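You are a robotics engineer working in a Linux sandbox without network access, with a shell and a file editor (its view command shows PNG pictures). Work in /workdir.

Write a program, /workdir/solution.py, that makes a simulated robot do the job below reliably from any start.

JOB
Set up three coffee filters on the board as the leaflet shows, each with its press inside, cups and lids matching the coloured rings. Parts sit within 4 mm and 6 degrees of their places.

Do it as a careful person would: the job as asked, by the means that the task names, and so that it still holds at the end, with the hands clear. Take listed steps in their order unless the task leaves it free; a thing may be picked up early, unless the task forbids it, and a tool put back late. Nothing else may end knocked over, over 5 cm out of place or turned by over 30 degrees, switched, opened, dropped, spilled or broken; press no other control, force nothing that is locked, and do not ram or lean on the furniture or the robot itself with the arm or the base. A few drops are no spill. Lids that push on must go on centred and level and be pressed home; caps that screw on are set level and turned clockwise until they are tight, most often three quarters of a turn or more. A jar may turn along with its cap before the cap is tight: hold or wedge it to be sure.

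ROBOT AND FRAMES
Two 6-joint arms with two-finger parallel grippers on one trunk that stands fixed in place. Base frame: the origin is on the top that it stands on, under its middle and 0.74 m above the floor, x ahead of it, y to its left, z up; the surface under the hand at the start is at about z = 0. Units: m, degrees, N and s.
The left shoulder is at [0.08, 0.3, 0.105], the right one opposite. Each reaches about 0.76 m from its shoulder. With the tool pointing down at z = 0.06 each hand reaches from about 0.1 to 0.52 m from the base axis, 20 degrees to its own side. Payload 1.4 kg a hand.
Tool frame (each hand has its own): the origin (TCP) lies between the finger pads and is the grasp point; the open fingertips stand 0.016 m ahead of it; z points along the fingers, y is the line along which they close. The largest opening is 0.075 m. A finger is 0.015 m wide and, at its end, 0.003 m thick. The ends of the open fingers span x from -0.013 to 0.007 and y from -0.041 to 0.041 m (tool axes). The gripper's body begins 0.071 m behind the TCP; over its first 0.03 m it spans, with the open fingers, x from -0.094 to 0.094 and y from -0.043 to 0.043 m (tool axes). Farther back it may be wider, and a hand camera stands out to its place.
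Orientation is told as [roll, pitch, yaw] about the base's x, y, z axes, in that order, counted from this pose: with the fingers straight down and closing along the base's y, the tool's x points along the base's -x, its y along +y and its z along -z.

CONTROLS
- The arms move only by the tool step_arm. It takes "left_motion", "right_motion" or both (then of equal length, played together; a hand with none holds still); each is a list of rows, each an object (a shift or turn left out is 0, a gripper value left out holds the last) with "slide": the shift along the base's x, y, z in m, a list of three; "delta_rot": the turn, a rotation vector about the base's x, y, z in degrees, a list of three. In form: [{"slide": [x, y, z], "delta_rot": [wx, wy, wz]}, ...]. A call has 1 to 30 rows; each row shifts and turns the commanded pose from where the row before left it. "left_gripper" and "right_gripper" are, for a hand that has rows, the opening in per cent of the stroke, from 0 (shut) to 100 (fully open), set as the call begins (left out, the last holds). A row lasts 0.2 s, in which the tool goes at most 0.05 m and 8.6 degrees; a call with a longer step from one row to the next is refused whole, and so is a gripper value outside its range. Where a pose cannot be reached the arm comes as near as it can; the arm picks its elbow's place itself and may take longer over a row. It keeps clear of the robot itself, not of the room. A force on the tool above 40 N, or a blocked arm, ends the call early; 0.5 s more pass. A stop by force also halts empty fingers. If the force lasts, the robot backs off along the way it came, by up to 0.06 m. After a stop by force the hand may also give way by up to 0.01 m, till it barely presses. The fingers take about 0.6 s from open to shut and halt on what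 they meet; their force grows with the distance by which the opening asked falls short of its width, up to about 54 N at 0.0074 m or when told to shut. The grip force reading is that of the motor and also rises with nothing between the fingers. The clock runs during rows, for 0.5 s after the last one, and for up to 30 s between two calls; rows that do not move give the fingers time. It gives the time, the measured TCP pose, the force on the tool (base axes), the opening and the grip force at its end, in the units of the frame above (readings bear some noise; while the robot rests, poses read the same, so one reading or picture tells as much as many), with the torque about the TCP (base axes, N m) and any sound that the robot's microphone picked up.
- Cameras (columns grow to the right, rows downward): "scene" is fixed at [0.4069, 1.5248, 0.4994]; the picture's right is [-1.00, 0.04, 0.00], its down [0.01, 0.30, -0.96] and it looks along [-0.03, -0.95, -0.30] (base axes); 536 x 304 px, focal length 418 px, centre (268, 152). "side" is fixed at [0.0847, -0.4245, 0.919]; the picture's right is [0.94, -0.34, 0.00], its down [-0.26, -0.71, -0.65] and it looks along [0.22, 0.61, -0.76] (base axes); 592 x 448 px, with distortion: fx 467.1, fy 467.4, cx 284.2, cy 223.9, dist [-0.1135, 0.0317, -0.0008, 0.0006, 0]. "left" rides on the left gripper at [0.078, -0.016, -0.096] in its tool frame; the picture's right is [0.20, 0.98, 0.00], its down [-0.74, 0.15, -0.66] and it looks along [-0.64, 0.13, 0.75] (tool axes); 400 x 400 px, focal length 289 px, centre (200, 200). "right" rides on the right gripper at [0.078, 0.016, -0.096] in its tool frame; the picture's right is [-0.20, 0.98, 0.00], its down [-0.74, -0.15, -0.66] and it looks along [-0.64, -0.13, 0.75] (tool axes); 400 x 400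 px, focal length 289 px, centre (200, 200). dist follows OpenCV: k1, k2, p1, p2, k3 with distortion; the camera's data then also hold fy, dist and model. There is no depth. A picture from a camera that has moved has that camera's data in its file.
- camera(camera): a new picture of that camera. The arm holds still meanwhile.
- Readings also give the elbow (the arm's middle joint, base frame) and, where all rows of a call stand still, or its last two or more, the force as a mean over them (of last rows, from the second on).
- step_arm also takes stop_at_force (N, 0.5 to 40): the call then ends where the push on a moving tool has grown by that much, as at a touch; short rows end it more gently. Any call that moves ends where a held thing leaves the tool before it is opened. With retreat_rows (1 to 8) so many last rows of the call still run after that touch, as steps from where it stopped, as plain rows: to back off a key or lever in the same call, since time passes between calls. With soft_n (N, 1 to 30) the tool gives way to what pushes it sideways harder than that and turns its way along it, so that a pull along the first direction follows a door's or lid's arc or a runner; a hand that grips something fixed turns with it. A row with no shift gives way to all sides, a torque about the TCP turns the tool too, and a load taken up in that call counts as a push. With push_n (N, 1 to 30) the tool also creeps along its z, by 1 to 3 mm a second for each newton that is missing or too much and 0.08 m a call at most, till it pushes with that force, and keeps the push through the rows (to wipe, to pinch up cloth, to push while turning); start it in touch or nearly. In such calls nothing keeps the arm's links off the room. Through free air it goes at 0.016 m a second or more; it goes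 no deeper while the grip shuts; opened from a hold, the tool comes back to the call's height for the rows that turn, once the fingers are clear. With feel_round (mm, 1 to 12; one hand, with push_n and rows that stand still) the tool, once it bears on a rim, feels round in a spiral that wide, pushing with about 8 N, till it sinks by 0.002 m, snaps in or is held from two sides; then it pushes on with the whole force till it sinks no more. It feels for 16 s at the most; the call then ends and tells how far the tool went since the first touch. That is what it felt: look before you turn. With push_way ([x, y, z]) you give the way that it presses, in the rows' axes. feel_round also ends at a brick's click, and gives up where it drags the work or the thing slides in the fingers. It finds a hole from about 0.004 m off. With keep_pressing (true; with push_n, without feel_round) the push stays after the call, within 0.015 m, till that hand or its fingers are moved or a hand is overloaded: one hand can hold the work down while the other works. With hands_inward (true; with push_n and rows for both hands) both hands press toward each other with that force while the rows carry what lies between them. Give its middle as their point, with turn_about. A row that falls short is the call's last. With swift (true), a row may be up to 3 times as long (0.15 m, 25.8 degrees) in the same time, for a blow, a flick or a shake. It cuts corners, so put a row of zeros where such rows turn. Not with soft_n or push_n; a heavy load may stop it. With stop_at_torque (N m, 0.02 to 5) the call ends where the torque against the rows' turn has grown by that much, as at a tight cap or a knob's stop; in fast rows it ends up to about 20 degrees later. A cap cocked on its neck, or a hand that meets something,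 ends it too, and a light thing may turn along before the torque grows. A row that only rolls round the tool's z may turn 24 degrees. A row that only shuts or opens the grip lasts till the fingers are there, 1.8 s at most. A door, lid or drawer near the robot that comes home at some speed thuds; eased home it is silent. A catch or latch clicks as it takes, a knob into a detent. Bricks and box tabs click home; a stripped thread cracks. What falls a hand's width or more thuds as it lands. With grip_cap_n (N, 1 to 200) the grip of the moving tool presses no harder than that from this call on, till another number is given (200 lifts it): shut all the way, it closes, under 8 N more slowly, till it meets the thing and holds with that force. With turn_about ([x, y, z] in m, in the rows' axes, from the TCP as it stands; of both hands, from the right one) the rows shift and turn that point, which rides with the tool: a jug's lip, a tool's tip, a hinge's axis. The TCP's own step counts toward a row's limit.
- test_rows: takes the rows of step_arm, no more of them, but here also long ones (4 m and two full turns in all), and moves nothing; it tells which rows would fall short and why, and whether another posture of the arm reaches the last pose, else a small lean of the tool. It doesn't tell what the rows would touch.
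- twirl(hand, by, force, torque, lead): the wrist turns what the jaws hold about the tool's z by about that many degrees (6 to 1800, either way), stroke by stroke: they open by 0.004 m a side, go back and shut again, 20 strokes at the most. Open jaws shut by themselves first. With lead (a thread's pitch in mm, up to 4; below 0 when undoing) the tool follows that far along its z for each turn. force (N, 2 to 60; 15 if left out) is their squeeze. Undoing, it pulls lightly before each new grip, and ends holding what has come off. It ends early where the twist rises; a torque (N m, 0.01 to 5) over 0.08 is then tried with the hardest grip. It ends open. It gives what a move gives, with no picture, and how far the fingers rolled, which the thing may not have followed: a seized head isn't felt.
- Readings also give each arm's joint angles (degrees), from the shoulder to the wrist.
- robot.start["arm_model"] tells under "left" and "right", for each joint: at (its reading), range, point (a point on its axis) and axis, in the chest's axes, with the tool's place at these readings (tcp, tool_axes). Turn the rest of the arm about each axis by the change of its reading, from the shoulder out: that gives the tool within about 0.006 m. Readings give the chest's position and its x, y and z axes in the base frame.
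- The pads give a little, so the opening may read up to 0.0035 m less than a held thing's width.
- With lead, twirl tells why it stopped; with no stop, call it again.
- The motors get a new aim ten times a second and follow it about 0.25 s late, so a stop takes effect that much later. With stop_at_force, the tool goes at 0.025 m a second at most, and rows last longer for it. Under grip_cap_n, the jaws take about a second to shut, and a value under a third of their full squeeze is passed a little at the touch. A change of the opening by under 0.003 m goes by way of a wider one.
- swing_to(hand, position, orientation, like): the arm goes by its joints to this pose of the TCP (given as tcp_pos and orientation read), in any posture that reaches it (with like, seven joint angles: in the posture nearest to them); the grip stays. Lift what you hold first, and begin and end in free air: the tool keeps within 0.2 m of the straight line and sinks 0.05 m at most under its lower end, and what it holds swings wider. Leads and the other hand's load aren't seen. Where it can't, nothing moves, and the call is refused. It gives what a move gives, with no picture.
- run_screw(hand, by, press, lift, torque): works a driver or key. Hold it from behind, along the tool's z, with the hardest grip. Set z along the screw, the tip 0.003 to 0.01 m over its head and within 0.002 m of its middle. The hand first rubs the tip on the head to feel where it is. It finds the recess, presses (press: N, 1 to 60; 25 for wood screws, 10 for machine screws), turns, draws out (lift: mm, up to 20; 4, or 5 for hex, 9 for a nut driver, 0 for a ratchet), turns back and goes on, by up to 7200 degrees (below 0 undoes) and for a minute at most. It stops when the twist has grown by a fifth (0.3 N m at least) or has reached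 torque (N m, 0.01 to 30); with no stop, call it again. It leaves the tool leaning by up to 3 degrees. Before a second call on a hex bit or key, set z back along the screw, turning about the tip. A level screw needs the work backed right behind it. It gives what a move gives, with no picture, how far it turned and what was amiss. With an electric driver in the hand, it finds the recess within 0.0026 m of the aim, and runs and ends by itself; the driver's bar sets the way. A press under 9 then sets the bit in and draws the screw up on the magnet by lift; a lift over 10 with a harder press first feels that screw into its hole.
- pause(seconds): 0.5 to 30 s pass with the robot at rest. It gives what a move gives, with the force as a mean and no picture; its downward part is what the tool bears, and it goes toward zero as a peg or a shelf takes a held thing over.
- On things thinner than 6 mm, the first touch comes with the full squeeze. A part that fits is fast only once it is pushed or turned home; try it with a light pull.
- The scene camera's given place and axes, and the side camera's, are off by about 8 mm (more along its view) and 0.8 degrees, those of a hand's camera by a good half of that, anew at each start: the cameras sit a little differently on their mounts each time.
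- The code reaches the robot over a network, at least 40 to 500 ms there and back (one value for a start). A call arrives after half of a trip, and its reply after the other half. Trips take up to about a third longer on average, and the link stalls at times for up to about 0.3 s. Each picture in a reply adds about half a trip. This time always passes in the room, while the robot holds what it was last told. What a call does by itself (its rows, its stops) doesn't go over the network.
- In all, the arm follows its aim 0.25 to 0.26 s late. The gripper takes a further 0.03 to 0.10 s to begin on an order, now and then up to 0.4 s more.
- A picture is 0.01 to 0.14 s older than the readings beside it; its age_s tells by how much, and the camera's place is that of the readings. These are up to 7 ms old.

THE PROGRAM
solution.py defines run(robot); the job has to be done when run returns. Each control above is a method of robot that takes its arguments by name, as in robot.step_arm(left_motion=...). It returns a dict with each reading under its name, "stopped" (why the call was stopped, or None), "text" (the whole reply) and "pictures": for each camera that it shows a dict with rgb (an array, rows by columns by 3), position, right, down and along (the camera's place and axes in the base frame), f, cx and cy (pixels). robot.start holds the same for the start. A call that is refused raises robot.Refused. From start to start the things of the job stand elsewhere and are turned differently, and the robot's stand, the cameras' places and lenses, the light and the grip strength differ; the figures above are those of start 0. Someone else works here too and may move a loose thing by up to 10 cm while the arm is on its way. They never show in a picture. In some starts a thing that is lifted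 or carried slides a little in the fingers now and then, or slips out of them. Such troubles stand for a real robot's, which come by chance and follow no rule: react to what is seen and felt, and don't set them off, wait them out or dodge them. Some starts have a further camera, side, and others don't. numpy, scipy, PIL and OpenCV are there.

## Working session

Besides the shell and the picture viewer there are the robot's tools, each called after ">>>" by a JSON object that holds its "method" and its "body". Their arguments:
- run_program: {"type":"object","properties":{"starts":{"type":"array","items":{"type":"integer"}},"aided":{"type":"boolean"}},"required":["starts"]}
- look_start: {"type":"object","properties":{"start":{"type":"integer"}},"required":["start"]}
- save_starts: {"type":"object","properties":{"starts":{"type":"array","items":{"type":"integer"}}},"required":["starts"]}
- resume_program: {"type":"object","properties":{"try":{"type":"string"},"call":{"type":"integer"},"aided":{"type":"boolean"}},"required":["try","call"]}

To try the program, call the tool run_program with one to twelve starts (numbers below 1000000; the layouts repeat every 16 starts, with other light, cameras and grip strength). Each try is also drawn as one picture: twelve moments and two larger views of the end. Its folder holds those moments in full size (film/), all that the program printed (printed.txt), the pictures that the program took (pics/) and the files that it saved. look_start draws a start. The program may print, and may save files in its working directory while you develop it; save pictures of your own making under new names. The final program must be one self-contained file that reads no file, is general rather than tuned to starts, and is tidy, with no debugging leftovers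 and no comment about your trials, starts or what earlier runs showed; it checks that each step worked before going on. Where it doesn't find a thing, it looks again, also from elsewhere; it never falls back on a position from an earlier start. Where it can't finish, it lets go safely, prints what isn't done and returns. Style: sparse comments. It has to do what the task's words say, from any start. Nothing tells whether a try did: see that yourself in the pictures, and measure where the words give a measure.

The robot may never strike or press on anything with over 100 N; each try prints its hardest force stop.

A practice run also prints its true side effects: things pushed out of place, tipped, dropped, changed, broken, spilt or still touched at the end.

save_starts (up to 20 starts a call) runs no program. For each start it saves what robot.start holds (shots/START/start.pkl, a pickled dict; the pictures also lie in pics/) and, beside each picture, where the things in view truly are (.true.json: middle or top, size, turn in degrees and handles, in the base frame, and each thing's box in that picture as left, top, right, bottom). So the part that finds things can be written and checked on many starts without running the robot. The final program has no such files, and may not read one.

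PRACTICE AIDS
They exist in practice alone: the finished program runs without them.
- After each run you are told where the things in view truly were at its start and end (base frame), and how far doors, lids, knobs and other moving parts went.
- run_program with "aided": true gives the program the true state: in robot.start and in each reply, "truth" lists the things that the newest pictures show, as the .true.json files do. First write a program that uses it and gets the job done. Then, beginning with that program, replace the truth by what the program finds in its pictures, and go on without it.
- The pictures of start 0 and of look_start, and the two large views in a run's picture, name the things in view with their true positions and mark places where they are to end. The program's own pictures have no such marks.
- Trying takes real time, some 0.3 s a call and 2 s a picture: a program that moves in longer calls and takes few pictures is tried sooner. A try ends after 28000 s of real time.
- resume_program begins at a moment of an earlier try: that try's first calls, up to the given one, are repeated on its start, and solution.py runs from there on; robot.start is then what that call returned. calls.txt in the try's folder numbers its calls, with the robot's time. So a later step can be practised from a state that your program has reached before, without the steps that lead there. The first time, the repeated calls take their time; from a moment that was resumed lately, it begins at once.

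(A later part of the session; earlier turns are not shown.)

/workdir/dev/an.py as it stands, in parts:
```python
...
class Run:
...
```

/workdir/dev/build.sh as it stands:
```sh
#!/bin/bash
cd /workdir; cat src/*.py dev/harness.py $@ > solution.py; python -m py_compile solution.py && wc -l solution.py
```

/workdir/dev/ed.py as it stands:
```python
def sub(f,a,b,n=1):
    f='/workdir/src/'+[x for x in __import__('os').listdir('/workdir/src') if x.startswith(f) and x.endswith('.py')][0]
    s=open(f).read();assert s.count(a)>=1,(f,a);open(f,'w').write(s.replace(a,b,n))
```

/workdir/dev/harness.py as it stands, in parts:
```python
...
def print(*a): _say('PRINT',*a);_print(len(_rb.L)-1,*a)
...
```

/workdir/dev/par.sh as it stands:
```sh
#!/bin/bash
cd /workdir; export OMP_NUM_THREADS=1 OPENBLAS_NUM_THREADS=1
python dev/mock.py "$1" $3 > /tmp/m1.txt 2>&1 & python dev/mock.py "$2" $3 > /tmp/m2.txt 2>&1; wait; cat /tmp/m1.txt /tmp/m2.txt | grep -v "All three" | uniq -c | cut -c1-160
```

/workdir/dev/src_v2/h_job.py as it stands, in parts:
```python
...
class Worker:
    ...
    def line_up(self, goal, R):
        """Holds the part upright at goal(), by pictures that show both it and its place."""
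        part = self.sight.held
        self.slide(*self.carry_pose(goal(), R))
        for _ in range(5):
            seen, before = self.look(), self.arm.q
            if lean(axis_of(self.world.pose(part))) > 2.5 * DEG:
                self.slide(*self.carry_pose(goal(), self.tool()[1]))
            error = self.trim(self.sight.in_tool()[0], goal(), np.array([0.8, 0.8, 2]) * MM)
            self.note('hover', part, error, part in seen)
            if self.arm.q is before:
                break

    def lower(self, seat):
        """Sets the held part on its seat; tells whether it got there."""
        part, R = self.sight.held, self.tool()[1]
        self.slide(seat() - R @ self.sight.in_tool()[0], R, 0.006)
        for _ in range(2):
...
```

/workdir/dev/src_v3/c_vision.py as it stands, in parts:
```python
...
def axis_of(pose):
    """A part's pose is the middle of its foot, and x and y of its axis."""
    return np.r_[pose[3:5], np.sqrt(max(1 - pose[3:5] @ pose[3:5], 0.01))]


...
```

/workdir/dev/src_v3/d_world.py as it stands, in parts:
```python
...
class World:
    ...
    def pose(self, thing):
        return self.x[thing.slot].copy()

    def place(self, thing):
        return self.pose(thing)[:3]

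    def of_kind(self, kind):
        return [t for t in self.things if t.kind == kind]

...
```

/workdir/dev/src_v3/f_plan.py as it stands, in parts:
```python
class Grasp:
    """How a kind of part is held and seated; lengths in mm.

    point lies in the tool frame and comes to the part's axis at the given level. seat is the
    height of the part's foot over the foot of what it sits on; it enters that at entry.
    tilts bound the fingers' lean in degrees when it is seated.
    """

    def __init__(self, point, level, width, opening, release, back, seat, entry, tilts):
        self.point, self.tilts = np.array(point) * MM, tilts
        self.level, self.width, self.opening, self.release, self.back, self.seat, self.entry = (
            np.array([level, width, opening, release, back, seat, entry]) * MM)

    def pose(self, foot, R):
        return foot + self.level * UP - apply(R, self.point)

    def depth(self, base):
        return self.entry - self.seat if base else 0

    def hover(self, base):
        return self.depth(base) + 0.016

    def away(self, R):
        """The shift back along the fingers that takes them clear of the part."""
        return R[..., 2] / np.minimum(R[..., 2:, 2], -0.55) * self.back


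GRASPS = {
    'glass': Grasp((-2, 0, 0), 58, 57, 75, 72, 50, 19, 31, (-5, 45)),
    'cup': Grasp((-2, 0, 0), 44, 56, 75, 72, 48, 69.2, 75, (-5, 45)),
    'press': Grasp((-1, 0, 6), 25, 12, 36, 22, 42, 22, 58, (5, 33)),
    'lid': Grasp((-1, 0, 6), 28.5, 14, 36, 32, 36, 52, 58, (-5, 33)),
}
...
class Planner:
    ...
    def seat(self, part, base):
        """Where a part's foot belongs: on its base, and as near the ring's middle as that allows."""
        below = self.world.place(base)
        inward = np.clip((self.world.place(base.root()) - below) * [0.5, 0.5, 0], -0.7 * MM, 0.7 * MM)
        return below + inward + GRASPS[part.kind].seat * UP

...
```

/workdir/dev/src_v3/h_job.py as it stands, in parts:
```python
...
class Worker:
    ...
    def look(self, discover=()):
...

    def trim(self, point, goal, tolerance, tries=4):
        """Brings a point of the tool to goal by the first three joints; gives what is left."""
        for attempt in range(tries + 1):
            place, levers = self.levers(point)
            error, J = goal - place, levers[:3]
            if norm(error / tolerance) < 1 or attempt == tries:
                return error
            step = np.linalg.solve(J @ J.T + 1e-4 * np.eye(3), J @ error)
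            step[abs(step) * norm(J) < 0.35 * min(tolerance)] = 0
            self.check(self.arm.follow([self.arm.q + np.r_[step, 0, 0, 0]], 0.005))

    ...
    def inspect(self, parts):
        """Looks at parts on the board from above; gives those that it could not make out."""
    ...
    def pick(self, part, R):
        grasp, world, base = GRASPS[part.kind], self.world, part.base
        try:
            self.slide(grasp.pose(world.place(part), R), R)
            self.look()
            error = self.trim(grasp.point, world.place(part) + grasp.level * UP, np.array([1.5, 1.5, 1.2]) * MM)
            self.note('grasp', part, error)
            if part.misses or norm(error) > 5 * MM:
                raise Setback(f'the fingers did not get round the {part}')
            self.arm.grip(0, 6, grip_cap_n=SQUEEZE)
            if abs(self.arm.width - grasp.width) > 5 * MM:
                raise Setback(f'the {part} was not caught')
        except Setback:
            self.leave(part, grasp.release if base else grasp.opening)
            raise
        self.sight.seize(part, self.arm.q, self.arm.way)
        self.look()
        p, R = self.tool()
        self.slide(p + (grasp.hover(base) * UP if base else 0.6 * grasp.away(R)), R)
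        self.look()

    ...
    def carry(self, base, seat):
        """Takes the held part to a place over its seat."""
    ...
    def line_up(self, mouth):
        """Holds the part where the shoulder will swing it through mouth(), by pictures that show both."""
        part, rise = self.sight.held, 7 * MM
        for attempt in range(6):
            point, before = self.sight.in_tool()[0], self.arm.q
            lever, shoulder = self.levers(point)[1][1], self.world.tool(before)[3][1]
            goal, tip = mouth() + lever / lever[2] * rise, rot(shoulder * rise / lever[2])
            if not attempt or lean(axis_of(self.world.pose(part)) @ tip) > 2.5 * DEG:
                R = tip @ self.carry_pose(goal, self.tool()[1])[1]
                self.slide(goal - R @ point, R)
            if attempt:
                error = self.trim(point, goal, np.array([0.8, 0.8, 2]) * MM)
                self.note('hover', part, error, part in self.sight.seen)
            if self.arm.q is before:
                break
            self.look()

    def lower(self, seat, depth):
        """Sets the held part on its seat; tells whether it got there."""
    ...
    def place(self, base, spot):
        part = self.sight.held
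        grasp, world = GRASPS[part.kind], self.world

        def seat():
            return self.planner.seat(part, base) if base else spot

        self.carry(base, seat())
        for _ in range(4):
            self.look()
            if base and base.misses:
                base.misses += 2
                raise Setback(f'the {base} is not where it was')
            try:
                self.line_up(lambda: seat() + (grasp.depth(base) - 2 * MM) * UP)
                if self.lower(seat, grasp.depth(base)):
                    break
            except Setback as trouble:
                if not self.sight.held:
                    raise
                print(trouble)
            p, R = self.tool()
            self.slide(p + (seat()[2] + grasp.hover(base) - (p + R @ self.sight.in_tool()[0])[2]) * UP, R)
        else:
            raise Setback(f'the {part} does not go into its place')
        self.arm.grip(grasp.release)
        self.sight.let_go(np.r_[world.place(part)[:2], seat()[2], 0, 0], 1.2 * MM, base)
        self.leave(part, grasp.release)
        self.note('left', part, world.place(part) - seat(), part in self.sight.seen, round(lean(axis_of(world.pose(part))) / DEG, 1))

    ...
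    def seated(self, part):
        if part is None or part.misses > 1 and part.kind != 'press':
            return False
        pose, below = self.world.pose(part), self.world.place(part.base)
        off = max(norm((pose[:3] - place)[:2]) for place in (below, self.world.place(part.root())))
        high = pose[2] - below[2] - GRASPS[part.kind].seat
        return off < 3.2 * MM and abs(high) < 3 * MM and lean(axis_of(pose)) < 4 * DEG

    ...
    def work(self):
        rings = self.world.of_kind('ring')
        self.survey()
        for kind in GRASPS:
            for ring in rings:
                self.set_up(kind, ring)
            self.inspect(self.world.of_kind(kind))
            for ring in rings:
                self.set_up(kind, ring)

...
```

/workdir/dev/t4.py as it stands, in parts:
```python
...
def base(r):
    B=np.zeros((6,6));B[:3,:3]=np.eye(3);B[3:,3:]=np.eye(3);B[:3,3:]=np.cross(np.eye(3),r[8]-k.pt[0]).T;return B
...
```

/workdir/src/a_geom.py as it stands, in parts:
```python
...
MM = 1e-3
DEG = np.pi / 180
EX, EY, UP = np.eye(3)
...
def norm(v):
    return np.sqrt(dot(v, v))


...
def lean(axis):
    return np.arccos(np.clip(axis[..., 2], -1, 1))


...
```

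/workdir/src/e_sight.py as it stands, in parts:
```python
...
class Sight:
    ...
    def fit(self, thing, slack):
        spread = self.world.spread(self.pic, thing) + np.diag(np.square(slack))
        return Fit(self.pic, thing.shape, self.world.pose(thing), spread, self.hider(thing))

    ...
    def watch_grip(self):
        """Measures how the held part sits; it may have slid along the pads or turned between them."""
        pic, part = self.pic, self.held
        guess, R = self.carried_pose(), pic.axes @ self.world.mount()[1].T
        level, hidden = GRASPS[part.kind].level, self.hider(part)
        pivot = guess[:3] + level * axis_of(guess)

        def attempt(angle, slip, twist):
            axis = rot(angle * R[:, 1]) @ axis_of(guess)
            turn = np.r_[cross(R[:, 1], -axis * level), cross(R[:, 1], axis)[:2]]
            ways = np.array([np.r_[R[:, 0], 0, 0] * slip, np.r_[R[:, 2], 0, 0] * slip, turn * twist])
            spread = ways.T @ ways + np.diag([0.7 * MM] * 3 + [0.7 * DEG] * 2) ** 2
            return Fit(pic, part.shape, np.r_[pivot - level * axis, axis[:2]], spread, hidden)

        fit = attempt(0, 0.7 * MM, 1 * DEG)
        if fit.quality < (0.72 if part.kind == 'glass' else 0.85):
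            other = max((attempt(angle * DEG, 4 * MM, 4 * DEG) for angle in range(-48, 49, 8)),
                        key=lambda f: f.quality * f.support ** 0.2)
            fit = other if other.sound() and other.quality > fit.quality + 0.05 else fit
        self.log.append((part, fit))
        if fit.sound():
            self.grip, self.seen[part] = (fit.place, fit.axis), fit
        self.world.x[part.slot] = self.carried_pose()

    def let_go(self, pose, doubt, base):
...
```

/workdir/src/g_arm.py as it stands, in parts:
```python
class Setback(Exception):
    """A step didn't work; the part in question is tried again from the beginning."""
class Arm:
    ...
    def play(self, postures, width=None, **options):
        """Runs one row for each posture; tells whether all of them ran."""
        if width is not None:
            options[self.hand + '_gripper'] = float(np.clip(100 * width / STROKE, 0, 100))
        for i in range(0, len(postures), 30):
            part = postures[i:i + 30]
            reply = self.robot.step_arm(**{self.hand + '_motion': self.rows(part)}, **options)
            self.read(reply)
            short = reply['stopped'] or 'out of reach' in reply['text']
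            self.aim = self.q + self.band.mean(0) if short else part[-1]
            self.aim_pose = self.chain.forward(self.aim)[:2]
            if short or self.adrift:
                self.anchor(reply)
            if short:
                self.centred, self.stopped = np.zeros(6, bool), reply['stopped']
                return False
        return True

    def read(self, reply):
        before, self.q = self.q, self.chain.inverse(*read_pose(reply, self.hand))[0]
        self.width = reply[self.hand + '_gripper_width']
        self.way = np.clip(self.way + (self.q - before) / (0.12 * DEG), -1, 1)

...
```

```bash
cd /workdir; python - <<'E'
exec(open('/workdir/dev/an.py').read())
import collections
D=collections.defaultdict(list)
for name in ('015_start18','015_start20','015_start22','015_start26','015_start31'):
    r=Run(name)
    for i in sorted(r.S):
        n=r.S[i]
        if n['before']['held'] is None: continue
        f=n['fits'][0];D[f[0].split()[-1],n['caller'][1]=='lower'].append(f[1:4])
np.set_printoptions(precision=2)
for k,v in D.items(): v=np.array(v);print(k,len(v),'q',np.percentile(v[:,0],[0,10,50]),'share',np.percentile(v[:,1],[0,50,100]),'n',np.percentile(v[:,2],[0,50]))
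E
```

```text
('glass', False) 82 q [0.69 0.72 0.78] share [0.73 0.89 0.91] n [155.52 187.09]
('glass', True) 16 q [0.72 0.73 0.78] share [0.7  0.72 0.74] n [139.51 149.31]
('cup', False) 99 q [0.64 0.9  0.93] share [0.81 0.84 0.93] n [ 90.02 148.41]
('cup', True) 18 q [0.91 0.91 0.94] share [0.81 0.84 0.92] n [122.2  150.08]
('press', False) 63 q [0.8  0.84 0.9 ] share [0.71 0.76 0.79] n [70.65 80.45]
('press', True) 13 q [0. 0. 0.] share [0.03 0.04 0.71] n [0. 0.]
('lid', False) 67 q [0.86 0.93 0.96] share [0.73 0.77 0.79] n [69.55 80.  ]
('lid', True) 13 q [0.91 0.93 0.96] share [0.67 0.72 0.77] n [72.92 76.98]
```

```bash
cd /workdir; cat > /tmp/e.py <<'E'
exec(open('/workdir/dev/ed.py').read())
sub('e','''        if fit.quality < (0.72 if part.kind == 'glass' else 0.85):
            other = max((attempt(angle * DEG, 4 * MM, 4 * DEG) for angle in range(-48, 49, 8)),
                        key=lambda f: f.quality * f.support ** 0.2)
''','''        if fit.share > 0.5 and fit.quality < (0.72 if part.kind == 'glass' else 0.85):
            other = max((attempt(angle * DEG, 4 * MM, 4 * DEG) for angle in range(-48, 49, 8)),
                        key=lambda f: f.quality * min(f.share, 0.7))
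''')
sub('g','''        for i in range(0, len(postures), 30):
''','''        postures = [*np.linspace(self.aim, postures[0], int(norm(postures[0] - self.aim) / (4 * DEG)) + 2)[1:-1], *postures]
        for i in range(0, len(postures), 30):
''')
sub('f','return self.depth(base) + 0.016','return self.depth(base) + 0.021')
sub('f','''    tilts bound the fingers' lean in degrees when it is seated.
    """

    def __init__(self, point, level, width, opening, release, back, seat, entry, tilts):
        self.point, self.tilts = np.array(point) * MM, tilts
        self.level, self.width, self.opening, self.release, self.back, self.seat, self.entry = (
            np.array([level, width, opening, release, back, seat, entry]) * MM)
''','''    tilts bound the fingers' lean in degrees when it is seated.
    """

    def __init__(self, point, level, slack, width, opening, release, back, seat, entry, tilts):
        self.point, self.tilts = np.array(point) * MM, tilts
        self.level, self.slack, self.width, self.opening, self.release, self.back, self.seat, self.entry = (
            np.array([level, slack, width, opening, release, back, seat, entry]) * MM)
''')
sub('f','''comes to the part's axis at the given level. seat is the
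    height of the part's foot over the foot of what it sits on; it enters that at entry.''','''comes within slack of the part's axis at the given level. seat
    is the height of the part's foot over the foot of what it sits on; it enters that at entry.''')
sub('f','(-2, 0, 0), 58, 57,','(-2, 0, 0), 58, 2.2, 57,');sub('f','(-2, 0, 0), 44, 56,','(-2, 0, 0), 44, 2.2, 56,')
sub('f','(-1, 0, 6), 25, 12,','(-1, 0, 6), 25, 1.4, 12,');sub('f','(-1, 0, 6), 28.5, 14,','(-1, 0, 6), 28.5, 1.4, 14,')
sub('h','tolerance, tries=4)','tolerance, tries=5)')
sub('h','''grasp.level * UP, np.array([1.5, 1.5, 1.2]) * MM)''','''grasp.level * UP, np.full(3, grasp.slack))''')
sub('h','''norm(error) > 5 * MM:''','''norm(error) > 3 * grasp.slack:''')
sub('h','''        self.carry(base, seat())
        for _ in range(4):
            self.look()
            if base and base.misses:
                base.misses += 2
                raise Setback(f'the {base} is not where it was')
            try:
                self.line_up(lambda: seat() + (grasp.depth(base) - 2 * MM) * UP)
                if self.lower(seat, grasp.depth(base)):
                    break
''','''        for _ in range(5):
            self.carry(base, seat())
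            self.look()
            if base and base.misses:
                base.misses += 2
                raise Setback(f'the {base} is not where it was')
            if lean(axis_of(world.pose(part))) > 7 * DEG:
                continue
            try:
                self.line_up(lambda: seat() + (grasp.depth(base) - 2 * MM) * UP)
                if self.lower(seat, grasp.depth(base)) or not base:
                    break
''')
sub('h','''        self.sight.let_go(np.r_[world.place(part)[:2], seat()[2], 0, 0], 1.2 * MM, base)''','''        self.sight.let_go(np.r_[world.place(part)[:2], seat()[2], 0, 0], 1.2 * MM if base else 3 * MM, base)''')
sub('h','''            if self.arm.q is before:
                break
            self.look()
''','''                if norm(error) > 7 * MM:
                    raise Setback(f'the {part} is held up')
            if self.arm.q is before:
                break
            self.look()
''')
sub('h','''            self.inspect(self.world.of_kind(kind))
''','''            for part in self.inspect(self.world.of_kind(kind)):
                part.misses += 2
''')
E
python /tmp/e.py; timeout 550 dev/par.sh "[12,4,15,6]" "[8,2,10,9]" 0
```

```text
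      1 12 calls 298 t 438 cpu 42 refusals 0
      1 4 calls 297 t 438 cpu 38 refusals 0
      1 15 calls 279 t 415 cpu 32 refusals 0
      1 6 calls 302 t 441 cpu 32 refusals 0
      1 8 calls 298 t 436 cpu 40 refusals 0
      2 the arm was stopped
      1 2 calls 296 t 431 cpu 37 refusals 0
      1 10 calls 284 t 428 cpu 31 refusals 0
      1 9 calls 300 t 437 cpu 34 refusals 0
```

```bash
cd /workdir; dev/build.sh; cat > dev/sum.sh <<'E'
#!/bin/bash
for d in /workdir/runs/$1_*; do echo "== $(basename $d) $(tail -1 $d/notes.txt)"; grep -E "PRINT|STOP|REFUSED|unseen|Error|left.*False" $d/notes.txt | grep -v "All three" | cut -c1-${2:-130} | head -${3:-12}; done
E
chmod +x dev/sum.sh
```

```text
1656 solution.py
```

>>> {"method": "run_program", "body": {"starts": [32,33,35,36,37,39,43,44,45,46,38,42], "aided": true}}

```text
start 32: the program ran to its end; ended at 564 s after 346 calls; force stops 0; side effects: none; picture: runs/017_start32/film.png
truly, at the start (base frame, m): milk glass middle [0.412, 0.58, 0.038], turned -125.0 degrees; red filter cup middle [0.223, 0.058, 0.029], turned -134.0 degrees; filter press middle [0.299, 0.34, 0.014], turned -118.0 degrees; red filter lid middle [0.219, 0.21, 0.014], turned -133.0 degrees; milk glass middle [0.262, -0.047, 0.038], turned -143.0 degrees; gold filter cup middle [0.638, 0.337, 0.029], turned -161.0 degrees; filter press middle [0.264, 0.269, 0.014], turned -139.0 degrees; gold filter lid middle [0.163, 0.125, 0.014], turned -125.0 degrees; milk glass middle [0.531, 0.382, 0.038], turned -145.0 degrees; green filter cup middle [0.127, -0.067, 0.029], turned -144.0 degrees; filter press middle [0.342, 0.411, 0.014], turned -119.0 degrees; green filter lid middle [0.465, 0.471, 0.014], turned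 -138.0 degrees; coffee board middle [0.385, 0.209, 0.016], turned -135.0 degrees; condensed milk tin middle [0.364, -0.421, 0.043], turned -117.0 degrees; roast coffee tin middle [0.293, -0.491, 0.043], turned -113.0 degrees; leaflet middle [0.676, 0.03, 0.133], turned -139.0 degrees
truly, at the end (base frame, m): milk glass middle [0.31, 0.134, 0.057], turned 163.0 degrees; red filter cup middle [0.459, 0.283, 0.117], turned -81.0 degrees; filter press middle [0.46, 0.283, 0.124], turned -129.0 degrees; red filter lid middle [0.46, 0.283, 0.154], turned -130.0 degrees; milk glass middle [0.386, 0.209, 0.057], turned -114.0 degrees; gold filter cup middle [0.386, 0.209, 0.117], turned -161.0 degrees; filter press middle [0.386, 0.209, 0.124], turned -155.0 degrees; gold filter lid middle [0.387, 0.208, 0.154], turned -91.0 degrees; milk glass middle [0.459, 0.283, 0.057], turned -157.0 degrees; green filter cup middle [0.311, 0.134, 0.117], turned -97.0 degrees; filter press middle [0.312, 0.134, 0.124], turned -173.0 degrees; green filter lid middle [0.312, 0.134, 0.154], turned 165.0 degrees; roast coffee tin middle [0.293, -0.491, 0.043], turned -113.0 degrees; condensed milk tin middle [0.364, -0.421, 0.043], turned -117.0 degrees; coffee board middle [0.385, 0.209, 0.016], turned -135.0 degrees; peppercorn tin middle [0.032, -0.753, 0.043], turned -157.0 degrees
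346 All three filters are set up.

start 33: the program ran to its end; ended at 584 s after 358 calls; force stops 0; side effects: none; picture: runs/017_start33/film.png
truly, at the start (base frame, m): milk glass middle [0.394, 0.479, 0.038], turned -167.0 degrees; red filter cup middle [0.054, 0.132, 0.029], turned -148.0 degrees; filter press middle [0.319, 0.268, 0.014], turned -140.0 degrees; red filter lid middle [0.206, 0.144, 0.014], turned -161.0 degrees; milk glass middle [0.278, -0.069, 0.038], turned -146.0 degrees; gold filter cup middle [0.637, 0.399, 0.029], turned -157.0 degrees; filter press middle [0.268, 0.205, 0.014], turned -150.0 degrees; gold filter lid middle [0.18, 0.004, 0.014], turned -135.0 degrees; milk glass middle [0.58, 0.281, 0.038], turned -164.0 degrees; green filter cup middle [0.177, -0.133, 0.029], turned -146.0 degrees; filter press middle [0.376, 0.324, 0.014], turned -132.0 degrees; green filter lid middle [0.499, 0.394, 0.014], turned -138.0 degrees; condensed milk tin middle [0.364, -0.491, 0.043], turned -117.0 degrees; roast coffee tin middle [0.293, -0.562, 0.043], turned -113.0 degrees; leaflet middle [0.658, -0.048, 0.133], turned -123.0 degrees; coffee board middle [0.385, 0.138, 0.016], turned -135.0 degrees
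truly, at the end (base frame, m): milk glass middle [0.312, 0.064, 0.057], turned 121.0 degrees; red filter cup middle [0.461, 0.212, 0.117], turned -96.0 degrees; filter press middle [0.313, 0.064, 0.124], turned -176.0 degrees; red filter lid middle [0.462, 0.211, 0.154], turned -135.0 degrees; milk glass middle [0.385, 0.137, 0.057], turned -108.0 degrees; gold filter cup middle [0.385, 0.138, 0.117], turned 165.0 degrees; filter press middle [0.386, 0.138, 0.124], turned -151.0 degrees; gold filter lid middle [0.386, 0.138, 0.154], turned -93.0 degrees; milk glass middle [0.46, 0.212, 0.057], turned -174.0 degrees; green filter cup middle [0.313, 0.064, 0.117], turned -114.0 degrees; filter press middle [0.461, 0.212, 0.124], turned -148.0 degrees; green filter lid middle [0.313, 0.064, 0.154], turned 167.0 degrees; roast coffee tin middle [0.293, -0.562, 0.043], turned -113.0 degrees; condensed milk tin middle [0.364, -0.491, 0.043], turned -117.0 degrees; coffee board middle [0.385, 0.138, 0.016], turned -135.0 degrees
55 the glass is not where it was
358 All three filters are set up.

start 35: the program ran to its end; ended at 595 s after 347 calls; force stops 0; side effects: none; picture: runs/017_start35/film.png
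truly, at the start (base frame, m): milk glass middle [0.481, 0.548, 0.038], turned -163.0 degrees; red filter cup middle [0.046, 0.097, 0.029], turned -129.0 degrees; filter press middle [0.329, 0.314, 0.014], turned -143.0 degrees; red filter lid middle [0.184, 0.234, 0.014], turned -158.0 degrees; milk glass middle [0.298, -0.024, 0.038], turned -132.0 degrees; gold filter cup middle [0.604, 0.509, 0.029], turned -119.0 degrees; filter press middle [0.286, 0.249, 0.014], turned -139.0 degrees; gold filter lid middle [0.142, 0.136, 0.014], turned -141.0 degrees; milk glass middle [0.556, 0.354, 0.038], turned -123.0 degrees; green filter cup middle [0.146, -0.052, 0.029], turned -141.0 degrees; filter press middle [0.29, 0.397, 0.014], turned -114.0 degrees; green filter lid middle [0.451, 0.45, 0.014], turned -142.0 degrees; coffee board middle [0.385, 0.209, 0.016], turned -135.0 degrees; condensed milk tin middle [0.364, -0.421, 0.043], turned -117.0 degrees; roast coffee tin middle [0.293, -0.491, 0.043], turned -113.0 degrees; leaflet middle [0.633, -0.011, 0.133], turned -137.0 degrees
truly, at the end (base frame, m): milk glass middle [0.311, 0.133, 0.057], turned 134.0 degrees; red filter cup middle [0.46, 0.283, 0.117], turned -8.0 degrees; filter press middle [0.46, 0.284, 0.124], turned -158.0 degrees; red filter lid middle [0.46, 0.283, 0.154], turned -169.0 degrees; milk glass middle [0.385, 0.209, 0.057], turned -105.0 degrees; gold filter cup middle [0.385, 0.209, 0.117], turned -155.0 degrees; filter press middle [0.386, 0.208, 0.124], turned -152.0 degrees; gold filter lid middle [0.386, 0.208, 0.154], turned -113.0 degrees; milk glass middle [0.46, 0.283, 0.057], turned -132.0 degrees; green filter cup middle [0.312, 0.133, 0.117], turned -99.0 degrees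; filter press middle [0.311, 0.134, 0.124], turned -169.0 degrees; green filter lid middle [0.312, 0.133, 0.154], turned 163.0 degrees; roast coffee tin middle [0.293, -0.491, 0.043], turned -113.0 degrees; condensed milk tin middle [0.364, -0.421, 0.043], turned -117.0 degrees; coffee board middle [0.385, 0.209, 0.016], turned -135.0 degrees; peppercorn tin middle [0.032, -0.753, 0.043], turned -157.0 degrees
347 All three filters are set up.

start 36: the program ran to its end; ended at 656 s after 399 calls; force stops 0; side effects: none; picture: runs/017_start36/film.png
truly, at the start (base frame, m): milk glass middle [0.478, 0.529, 0.038], turned -141.0 degrees; red filter cup middle [0.052, 0.148, 0.029], turned -116.0 degrees; filter press middle [0.319, 0.335, 0.014], turned -138.0 degrees; red filter lid middle [0.206, 0.22, 0.014], turned -114.0 degrees; milk glass middle [0.226, 0.018, 0.038], turned -129.0 degrees; gold filter cup middle [0.713, 0.384, 0.029], turned -169.0 degrees; filter press middle [0.295, 0.261, 0.014], turned -130.0 degrees; gold filter lid middle [0.113, 0.111, 0.014], turned -125.0 degrees; milk glass middle [0.572, 0.232, 0.038], turned -115.0 degrees; green filter cup middle [0.295, -0.057, 0.029], turned -131.0 degrees; filter press middle [0.395, 0.372, 0.014], turned -125.0 degrees; green filter lid middle [0.345, 0.447, 0.014], turned -121.0 degrees; coffee board middle [0.385, 0.209, 0.016], turned -135.0 degrees; condensed milk tin middle [0.364, -0.421, 0.043], turned -117.0 degrees; roast coffee tin middle [0.293, -0.491, 0.043], turned -113.0 degrees; leaflet middle [0.663, -0.006, 0.133], turned -137.0 degrees
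truly, at the end (base frame, m): milk glass middle [0.312, 0.134, 0.057], turned 158.0 degrees; red filter cup middle [0.46, 0.282, 0.117], turned 17.0 degrees; filter press middle [0.312, 0.134, 0.124], turned -179.0 degrees; red filter lid middle [0.46, 0.282, 0.154], turned -110.0 degrees; milk glass middle [0.386, 0.208, 0.057], turned -86.0 degrees; gold filter cup middle [0.386, 0.208, 0.117], turned 158.0 degrees; filter press middle [0.387, 0.207, 0.124], turned -136.0 degrees; gold filter lid middle [0.387, 0.207, 0.154], turned -84.0 degrees; milk glass middle [0.459, 0.282, 0.057], turned -76.0 degrees; green filter cup middle [0.312, 0.134, 0.117], turned -118.0 degrees; filter press middle [0.46, 0.282, 0.124], turned -99.0 degrees; green filter lid middle [0.312, 0.134, 0.154], turned 179.0 degrees; roast coffee tin middle [0.293, -0.491, 0.043], turned -113.0 degrees; condensed milk tin middle [0.364, -0.421, 0.043], turned -117.0 degrees; coffee board middle [0.385, 0.209, 0.016], turned -135.0 degrees; peppercorn tin middle [0.032, -0.753, 0.043], turned -157.0 degrees
399 All three filters are set up.

start 37: the program ran to its end; ended at 642 s after 363 calls; force stops 0; side effects: none; picture: runs/017_start37/film.png
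truly, at the start (base frame, m): milk glass middle [0.088, -0.127, 0.038], turned -41.0 degrees; red filter cup middle [0.555, -0.509, 0.029], turned -13.0 degrees; filter press middle [0.286, -0.265, 0.014], turned -38.0 degrees; red filter lid middle [0.36, -0.375, 0.014], turned -27.0 degrees; milk glass middle [0.603, -0.322, 0.038], turned -66.0 degrees; gold filter cup middle [0.135, 0.044, 0.029], turned -37.0 degrees; filter press middle [0.386, -0.287, 0.014], turned -41.0 degrees; gold filter lid middle [0.474, -0.416, 0.014], turned -50.0 degrees; milk glass middle [0.292, -0.004, 0.038], turned -29.0 degrees; green filter cup middle [0.699, -0.427, 0.029], turned -34.0 degrees; filter press middle [0.224, -0.219, 0.014], turned -24.0 degrees; green filter lid middle [0.198, -0.048, 0.014], turned -48.0 degrees; leaflet middle [0.571, 0.152, 0.133], turned -58.0 degrees; coffee board middle [0.428, -0.18, 0.016], turned -45.0 degrees
truly, at the end (base frame, m): milk glass middle [0.501, -0.255, 0.057], turned -101.0 degrees; red filter cup middle [0.353, -0.106, 0.117], turned 43.0 degrees; filter press middle [0.501, -0.256, 0.124], turned -42.0 degrees; red filter lid middle [0.354, -0.106, 0.154], turned 19.0 degrees; milk glass middle [0.427, -0.181, 0.057], turned -35.0 degrees; gold filter cup middle [0.428, -0.18, 0.117], turned -97.0 degrees; filter press middle [0.428, -0.18, 0.124], turned -11.0 degrees; gold filter lid middle [0.428, -0.18, 0.154], turned -17.0 degrees; milk glass middle [0.353, -0.107, 0.057], turned -52.0 degrees; green filter cup middle [0.501, -0.255, 0.117], turned -3.0 degrees; filter press middle [0.354, -0.106, 0.124], turned 3.0 degrees; green filter lid middle [0.501, -0.255, 0.154], turned -103.0 degrees; coffee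 board middle [0.428, -0.18, 0.016], turned -45.0 degrees; lamp oil bottle middle [0.074, 0.781, 0.103], turned -23.0 degrees
363 All three filters are set up.

start 39: the program ran to its end; ended at 604 s after 372 calls; force stops 0; side effects: none; picture: runs/017_start39/film.png
truly, at the start (base frame, m): milk glass middle [0.489, 0.541, 0.038], turned -111.0 degrees; red filter cup middle [0.097, 0.062, 0.029], turned -127.0 degrees; filter press middle [0.295, 0.34, 0.014], turned -132.0 degrees; red filter lid middle [0.182, 0.234, 0.014], turned -132.0 degrees; milk glass middle [0.212, 0.045, 0.038], turned -124.0 degrees; gold filter cup middle [0.671, 0.448, 0.029], turned -100.0 degrees; filter press middle [0.243, 0.284, 0.014], turned -121.0 degrees; gold filter lid middle [0.137, 0.15, 0.014], turned -137.0 degrees; milk glass middle [0.576, 0.358, 0.038], turned -111.0 degrees; green filter cup middle [0.184, -0.097, 0.029], turned -166.0 degrees; filter press middle [0.337, 0.423, 0.014], turned -159.0 degrees; green filter lid middle [0.406, 0.495, 0.014], turned -146.0 degrees; condensed milk tin middle [0.364, -0.421, 0.043], turned -117.0 degrees; roast coffee tin middle [0.293, -0.491, 0.043], turned -113.0 degrees; leaflet middle [0.641, 0.005, 0.133], turned -137.0 degrees
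truly, at the end (base frame, m): milk glass middle [0.311, 0.135, 0.057], turned -173.0 degrees; red filter cup middle [0.459, 0.283, 0.117], turned -9.0 degrees; filter press middle [0.46, 0.282, 0.124], turned -143.0 degrees; red filter lid middle [0.46, 0.283, 0.154], turned -141.0 degrees; milk glass middle [0.386, 0.209, 0.057], turned -81.0 degrees; gold filter cup middle [0.386, 0.208, 0.117], turned -129.0 degrees; filter press middle [0.386, 0.208, 0.124], turned -153.0 degrees; gold filter lid middle [0.387, 0.208, 0.154], turned -120.0 degrees; milk glass middle [0.459, 0.282, 0.057], turned -120.0 degrees; green filter cup middle [0.31, 0.135, 0.117], turned -132.0 degrees; filter press middle [0.311, 0.134, 0.124], turned 143.0 degrees; green filter lid middle [0.31, 0.135, 0.154], turned 151.0 degrees; roast coffee tin middle [0.293, -0.491, 0.043], turned -113.0 degrees; condensed milk tin middle [0.364, -0.421, 0.043], turned -117.0 degrees; coffee board middle [0.385, 0.209, 0.016], turned -135.0 degrees; peppercorn tin middle [0.032, -0.753, 0.043], turned -157.0 degrees
26 the glass is not where it was
372 All three filters are set up.

start 43: the program ran to its end; ended at 573 s after 346 calls; force stops 0; side effects: none; picture: runs/017_start43/film.png
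truly, at the start (base frame, m): milk glass middle [0.016, -0.106, 0.038], turned -50.0 degrees; red filter cup middle [0.517, -0.5, 0.029], turned -62.0 degrees; filter press middle [0.237, -0.239, 0.014], turned -47.0 degrees; red filter lid middle [0.318, -0.374, 0.014], turned -68.0 degrees; milk glass middle [0.545, -0.303, 0.038], turned -32.0 degrees; gold filter cup middle [0.124, 0.057, 0.029], turned -36.0 degrees; filter press middle [0.277, -0.296, 0.014], turned -42.0 degrees; gold filter lid middle [0.378, -0.445, 0.014], turned -31.0 degrees; milk glass middle [0.222, 0.021, 0.038], turned -46.0 degrees; green filter cup middle [0.635, -0.436, 0.029], turned -76.0 degrees; filter press middle [0.171, -0.206, 0.014], turned -43.0 degrees; green filter lid middle [0.11, -0.135, 0.014], turned -69.0 degrees; leaflet middle [0.527, 0.027, 0.133], turned -25.0 degrees
truly, at the end (base frame, m): milk glass middle [0.431, -0.254, 0.057], turned -140.0 degrees; red filter cup middle [0.283, -0.106, 0.117], turned 5.0 degrees; filter press middle [0.283, -0.107, 0.124], turned 0.0 degrees; red filter lid middle [0.283, -0.106, 0.154], turned -10.0 degrees; milk glass middle [0.357, -0.179, 0.057], turned 6.0 degrees; gold filter cup middle [0.357, -0.179, 0.117], turned -80.0 degrees; filter press middle [0.357, -0.18, 0.124], turned -10.0 degrees; gold filter lid middle [0.358, -0.179, 0.154], turned 16.0 degrees; milk glass middle [0.283, -0.106, 0.057], turned -68.0 degrees; green filter cup middle [0.431, -0.254, 0.117], turned -70.0 degrees; filter press middle [0.432, -0.253, 0.124], turned -43.0 degrees; green filter lid middle [0.432, -0.254, 0.154], turned -109.0 degrees; coffee board middle [0.357, -0.18, 0.016], turned -45.0 degrees; leaflet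 middle [0.527, 0.027, 0.133], turned -25.0 degrees; lamp oil bottle middle [0.004, 0.781, 0.103], turned -23.0 degrees
346 All three filters are set up.

start 44: the program ran to its end; ended at 741 s after 413 calls; force stops 0; side effects: none; picture: runs/017_start44/film.png
truly, at the start (base frame, m): milk glass middle [0.523, 0.512, 0.038], turned -167.0 degrees; red filter cup middle [0.051, 0.142, 0.029], turned -117.0 degrees; filter press middle [0.353, 0.311, 0.014], turned -163.0 degrees; red filter lid middle [0.228, 0.179, 0.014], turned -132.0 degrees; milk glass middle [0.348, -0.066, 0.038], turned -97.0 degrees; gold filter cup middle [0.749, 0.373, 0.029], turned -136.0 degrees; filter press middle [0.315, 0.226, 0.014], turned -121.0 degrees; gold filter lid middle [0.194, 0.07, 0.014], turned -148.0 degrees; milk glass middle [0.621, 0.282, 0.038], turned -126.0 degrees; green filter cup middle [0.153, -0.038, 0.029], turned -100.0 degrees; filter press middle [0.428, 0.346, 0.014], turned -125.0 degrees; green filter lid middle [0.583, 0.397, 0.014], turned -121.0 degrees; coffee board middle [0.421, 0.173, 0.016], turned -135.0 degrees; condensed milk tin middle [0.4, -0.456, 0.043], turned -117.0 degrees; roast coffee tin middle [0.329, -0.527, 0.043], turned -113.0 degrees; leaflet middle [0.654, -0.133, 0.133], turned -134.0 degrees
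truly, at the end (base frame, m): milk glass middle [0.346, 0.099, 0.057], turned 132.0 degrees; red filter cup middle [0.496, 0.247, 0.117], turned -63.0 degrees; filter press middle [0.346, 0.099, 0.124], turned 159.0 degrees; red filter lid middle [0.497, 0.247, 0.154], turned -118.0 degrees; milk glass middle [0.421, 0.173, 0.057], turned -69.0 degrees; gold filter cup middle [0.421, 0.173, 0.117], turned -162.0 degrees; filter press middle [0.421, 0.173, 0.124], turned -124.0 degrees; gold filter lid middle [0.422, 0.173, 0.154], turned -106.0 degrees; milk glass middle [0.496, 0.247, 0.057], turned -131.0 degrees; green filter cup middle [0.346, 0.099, 0.117], turned -66.0 degrees; filter press middle [0.497, 0.248, 0.124], turned -155.0 degrees; green filter lid middle [0.346, 0.098, 0.154], turned -169.0 degrees; roast coffee tin middle [0.329, -0.527, 0.043], turned -113.0 degrees; condensed milk tin middle [0.4, -0.456, 0.043], turned -117.0 degrees; coffee board middle [0.421, 0.173, 0.016], turned -135.0 degrees; peppercorn tin middle [0.067, -0.788, 0.043], turned -157.0 degrees
125 no posture to set the red cup down
322 the red lid is not where it was
413 All three filters are set up.

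start 45: the program ran to its end; ended at 240 s after 97 calls; force stops 0; side effects: none; picture: runs/017_start45/film.png
truly, at the start (base frame, m): milk glass middle [0.063, -0.155, 0.038], turned -31.0 degrees; red filter cup middle [0.509, -0.531, 0.029], turned -47.0 degrees; filter press middle [0.244, -0.251, 0.014], turned -53.0 degrees; red filter lid middle [0.369, -0.346, 0.014], turned -45.0 degrees; milk glass middle [0.551, -0.334, 0.038], turned -45.0 degrees; gold filter cup middle [0.117, 0.091, 0.029], turned -23.0 degrees; filter press middle [0.312, -0.298, 0.014], turned -50.0 degrees; gold filter lid middle [0.43, -0.441, 0.014], turned -40.0 degrees; milk glass middle [0.192, 0.004, 0.038], turned -46.0 degrees; green filter cup middle [0.648, -0.397, 0.029], turned -56.0 degrees; filter press middle [0.181, -0.172, 0.014], turned -43.0 degrees; green filter lid middle [0.111, -0.094, 0.014], turned -43.0 degrees; coffee board middle [0.357, -0.18, 0.016], turned -45.0 degrees; leaflet middle [0.608, 0.019, 0.133], turned -45.0 degrees
truly, at the end (base frame, m): milk glass middle [0.063, -0.155, 0.038], turned -31.0 degrees; red filter cup middle [0.509, -0.531, 0.029], turned -47.0 degrees; filter press middle [0.244, -0.251, 0.014], turned -53.0 degrees; red filter lid middle [0.369, -0.346, 0.014], turned -45.0 degrees; milk glass middle [0.551, -0.334, 0.038], turned -45.0 degrees; gold filter cup middle [0.117, 0.091, 0.029], turned -23.0 degrees; filter press middle [0.312, -0.298, 0.014], turned -50.0 degrees; gold filter lid middle [0.43, -0.441, 0.014], turned -40.0 degrees; milk glass middle [0.192, 0.004, 0.038], turned -46.0 degrees; green filter cup middle [0.648, -0.397, 0.029], turned -56.0 degrees;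 filter press middle [0.181, -0.172, 0.014], turned -43.0 degrees; green filter lid middle [0.111, -0.094, 0.014], turned -43.0 degrees; lamp oil bottle middle [0.004, 0.781, 0.103], turned -23.0 degrees
97 not to be found: gold ring
97 Not done: glass on the red ring, glass on the gold ring, glass on the green ring, cup on the red ring, cup on the gold ring, cup on the green ring, press on the red ring, press on the gold ring, press on the green ring, lid on the red ring, lid on the gold ring, lid on the green ring

start 46: the program ran to its end; ended at 675 s after 376 calls; force stops 0; side effects: none; picture: runs/017_start46/film.png
truly, at the start (base frame, m): milk glass middle [0.474, 0.488, 0.038], turned -153.0 degrees; red filter cup middle [0.084, 0.15, 0.029], turned -132.0 degrees; filter press middle [0.333, 0.247, 0.014], turned -131.0 degrees; red filter lid middle [0.211, 0.126, 0.014], turned -157.0 degrees; milk glass middle [0.244, -0.048, 0.038], turned -131.0 degrees; gold filter cup middle [0.655, 0.345, 0.029], turned -139.0 degrees; filter press middle [0.261, 0.2, 0.014], turned -142.0 degrees; gold filter lid middle [0.123, 0.036, 0.014], turned -168.0 degrees; milk glass middle [0.547, 0.298, 0.038], turned -143.0 degrees; green filter cup middle [0.137, -0.119, 0.029], turned -128.0 degrees; filter press middle [0.295, 0.325, 0.014], turned -158.0 degrees; green filter lid middle [0.45, 0.374, 0.014], turned -141.0 degrees; coffee board middle [0.385, 0.138, 0.016], turned -135.0 degrees; condensed milk tin middle [0.364, -0.491, 0.043], turned -117.0 degrees; roast coffee tin middle [0.293, -0.562, 0.043], turned -113.0 degrees; leaflet middle [0.58, -0.054, 0.133], turned -125.0 degrees
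truly, at the end (base frame, m): milk glass middle [0.311, 0.063, 0.057], turned 139.0 degrees; red filter cup middle [0.459, 0.212, 0.117], turned -41.0 degrees; filter press middle [0.459, 0.212, 0.124], turned -124.0 degrees; red filter lid middle [0.46, 0.212, 0.154], turned -121.0 degrees; milk glass middle [0.386, 0.138, 0.057], turned -96.0 degrees; gold filter cup middle [0.386, 0.137, 0.117], turned -171.0 degrees; filter press middle [0.386, 0.137, 0.124], turned -142.0 degrees; gold filter lid middle [0.387, 0.138, 0.154], turned -119.0 degrees; milk glass middle [0.459, 0.211, 0.057], turned -155.0 degrees; green filter cup middle [0.311, 0.063, 0.117], turned -91.0 degrees; filter press middle [0.311, 0.064, 0.124], turned 152.0 degrees; green filter lid middle [0.312, 0.063, 0.154], turned 165.0 degrees; roast coffee tin middle [0.293, -0.562, 0.043], turned -113.0 degrees; condensed milk tin middle [0.364, -0.491, 0.043], turned -117.0 degrees; coffee board middle [0.385, 0.138, 0.016], turned -135.0 degrees
114 no posture to set the red cup down
114 no posture to set the red cup down
114 no posture to set the red cup down
114 no posture to set the red cup down
376 All three filters are set up.

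start 38: the program ran to its end; ended at 651 s after 395 calls; force stops 0; side effects: none; picture: runs/017_start38/film.png
truly, at the start (base frame, m): milk glass middle [0.112, -0.048, 0.038], turned -47.0 degrees; red filter cup middle [0.611, -0.51, 0.029], turned -38.0 degrees; filter press middle [0.322, -0.225, 0.014], turned -48.0 degrees; red filter lid middle [0.431, -0.361, 0.014], turned -39.0 degrees; milk glass middle [0.63, -0.3, 0.038], turned -41.0 degrees; gold filter cup middle [0.144, 0.061, 0.029], turned -26.0 degrees; filter press middle [0.362, -0.284, 0.014], turned -59.0 degrees; gold filter lid middle [0.316, -0.425, 0.014], turned -71.0 degrees; milk glass middle [0.238, -0.024, 0.038], turned -43.0 degrees; green filter cup middle [0.702, -0.442, 0.029], turned -20.0 degrees; filter press middle [0.256, -0.268, 0.014], turned -52.0 degrees; green filter lid middle [0.168, -0.207, 0.014], turned -14.0 degrees; coffee board middle [0.428, -0.18, 0.016], turned -45.0 degrees; leaflet middle [0.59, 0.04, 0.133], turned -27.0 degrees
truly, at the end (base frame, m): milk glass middle [0.503, -0.255, 0.057], turned -172.0 degrees; red filter cup middle [0.354, -0.105, 0.117], turned 17.0 degrees; filter press middle [0.354, -0.105, 0.124], turned -14.0 degrees; red filter lid middle [0.354, -0.105, 0.154], turned 10.0 degrees; milk glass middle [0.428, -0.179, 0.057], turned -8.0 degrees; gold filter cup middle [0.429, -0.18, 0.117], turned -87.0 degrees; filter press middle [0.428, -0.18, 0.124], turned -29.0 degrees; gold filter lid middle [0.429, -0.179, 0.154], turned -26.0 degrees; milk glass middle [0.354, -0.105, 0.057], turned -66.0 degrees; green filter cup middle [0.503, -0.254, 0.117], turned -2.0 degrees; filter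 press middle [0.503, -0.254, 0.124], turned -37.0 degrees; green filter lid middle [0.503, -0.254, 0.154], turned -16.0 degrees; coffee board middle [0.428, -0.18, 0.016], turned -45.0 degrees; lamp oil bottle middle [0.074, 0.781, 0.103], turned -23.0 degrees; leaflet middle [0.59, 0.04, 0.133], turned -27.0 degrees
395 All three filters are set up.

start 42: the program ran to its end; ended at 792 s after 412 calls; force stops 0; side effects: none; picture: runs/017_start42/film.png
truly, at the start (base frame, m): milk glass middle [0.054, -0.095, 0.038], turned -41.0 degrees; red filter cup middle [0.435, -0.625, 0.029], turned -73.0 degrees; filter press middle [0.214, -0.347, 0.014], turned -34.0 degrees; red filter lid middle [0.273, -0.437, 0.014], turned -37.0 degrees; milk glass middle [0.572, -0.36, 0.038], turned -7.0 degrees; gold filter cup middle [0.13, 0.057, 0.029], turned -52.0 degrees; filter press middle [0.255, -0.291, 0.014], turned -46.0 degrees; gold filter lid middle [0.483, -0.457, 0.014], turned -58.0 degrees; milk glass middle [0.219, -0.062, 0.038], turned -24.0 degrees; green filter cup middle [0.563, -0.575, 0.029], turned -52.0 degrees; filter press middle [0.17, -0.25, 0.014], turned -39.0 degrees; green filter lid middle [0.151, -0.145, 0.014], turned -30.0 degrees; leaflet middle [0.572, 0.031, 0.133], turned -44.0 degrees; coffee board middle [0.357, -0.251, 0.016], turned -45.0 degrees
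truly, at the end (base frame, m): milk glass middle [0.431, -0.325, 0.057], turned -137.0 degrees; red filter cup middle [0.283, -0.176, 0.117], turned 0.0 degrees; filter press middle [0.356, -0.251, 0.124], turned 25.0 degrees; red filter lid middle [0.284, -0.175, 0.154], turned 30.0 degrees; milk glass middle [0.357, -0.251, 0.057], turned -30.0 degrees; gold filter cup middle [0.356, -0.251, 0.117], turned -119.0 degrees; filter press middle [0.284, -0.175, 0.124], turned -56.0 degrees; gold filter lid middle [0.356, -0.251, 0.154], turned -27.0 degrees; milk glass middle [0.283, -0.176, 0.057], turned -52.0 degrees; green filter cup middle [0.432, -0.325, 0.117], turned -26.0 degrees; filter press middle [0.432, -0.325, 0.124], turned -14.0 degrees; green filter lid middle [0.432, -0.326, 0.154], turned -75.0 degrees; coffee board middle [0.357, -0.251, 0.016], turned -45.0 degrees; lamp oil bottle middle [0.004, 0.711, 0.103], turned -23.0 degrees; leaflet middle [0.572, 0.031, 0.133], turned -44.0 degrees
90 the glass is not where it was
412 All three filters are set up.
```

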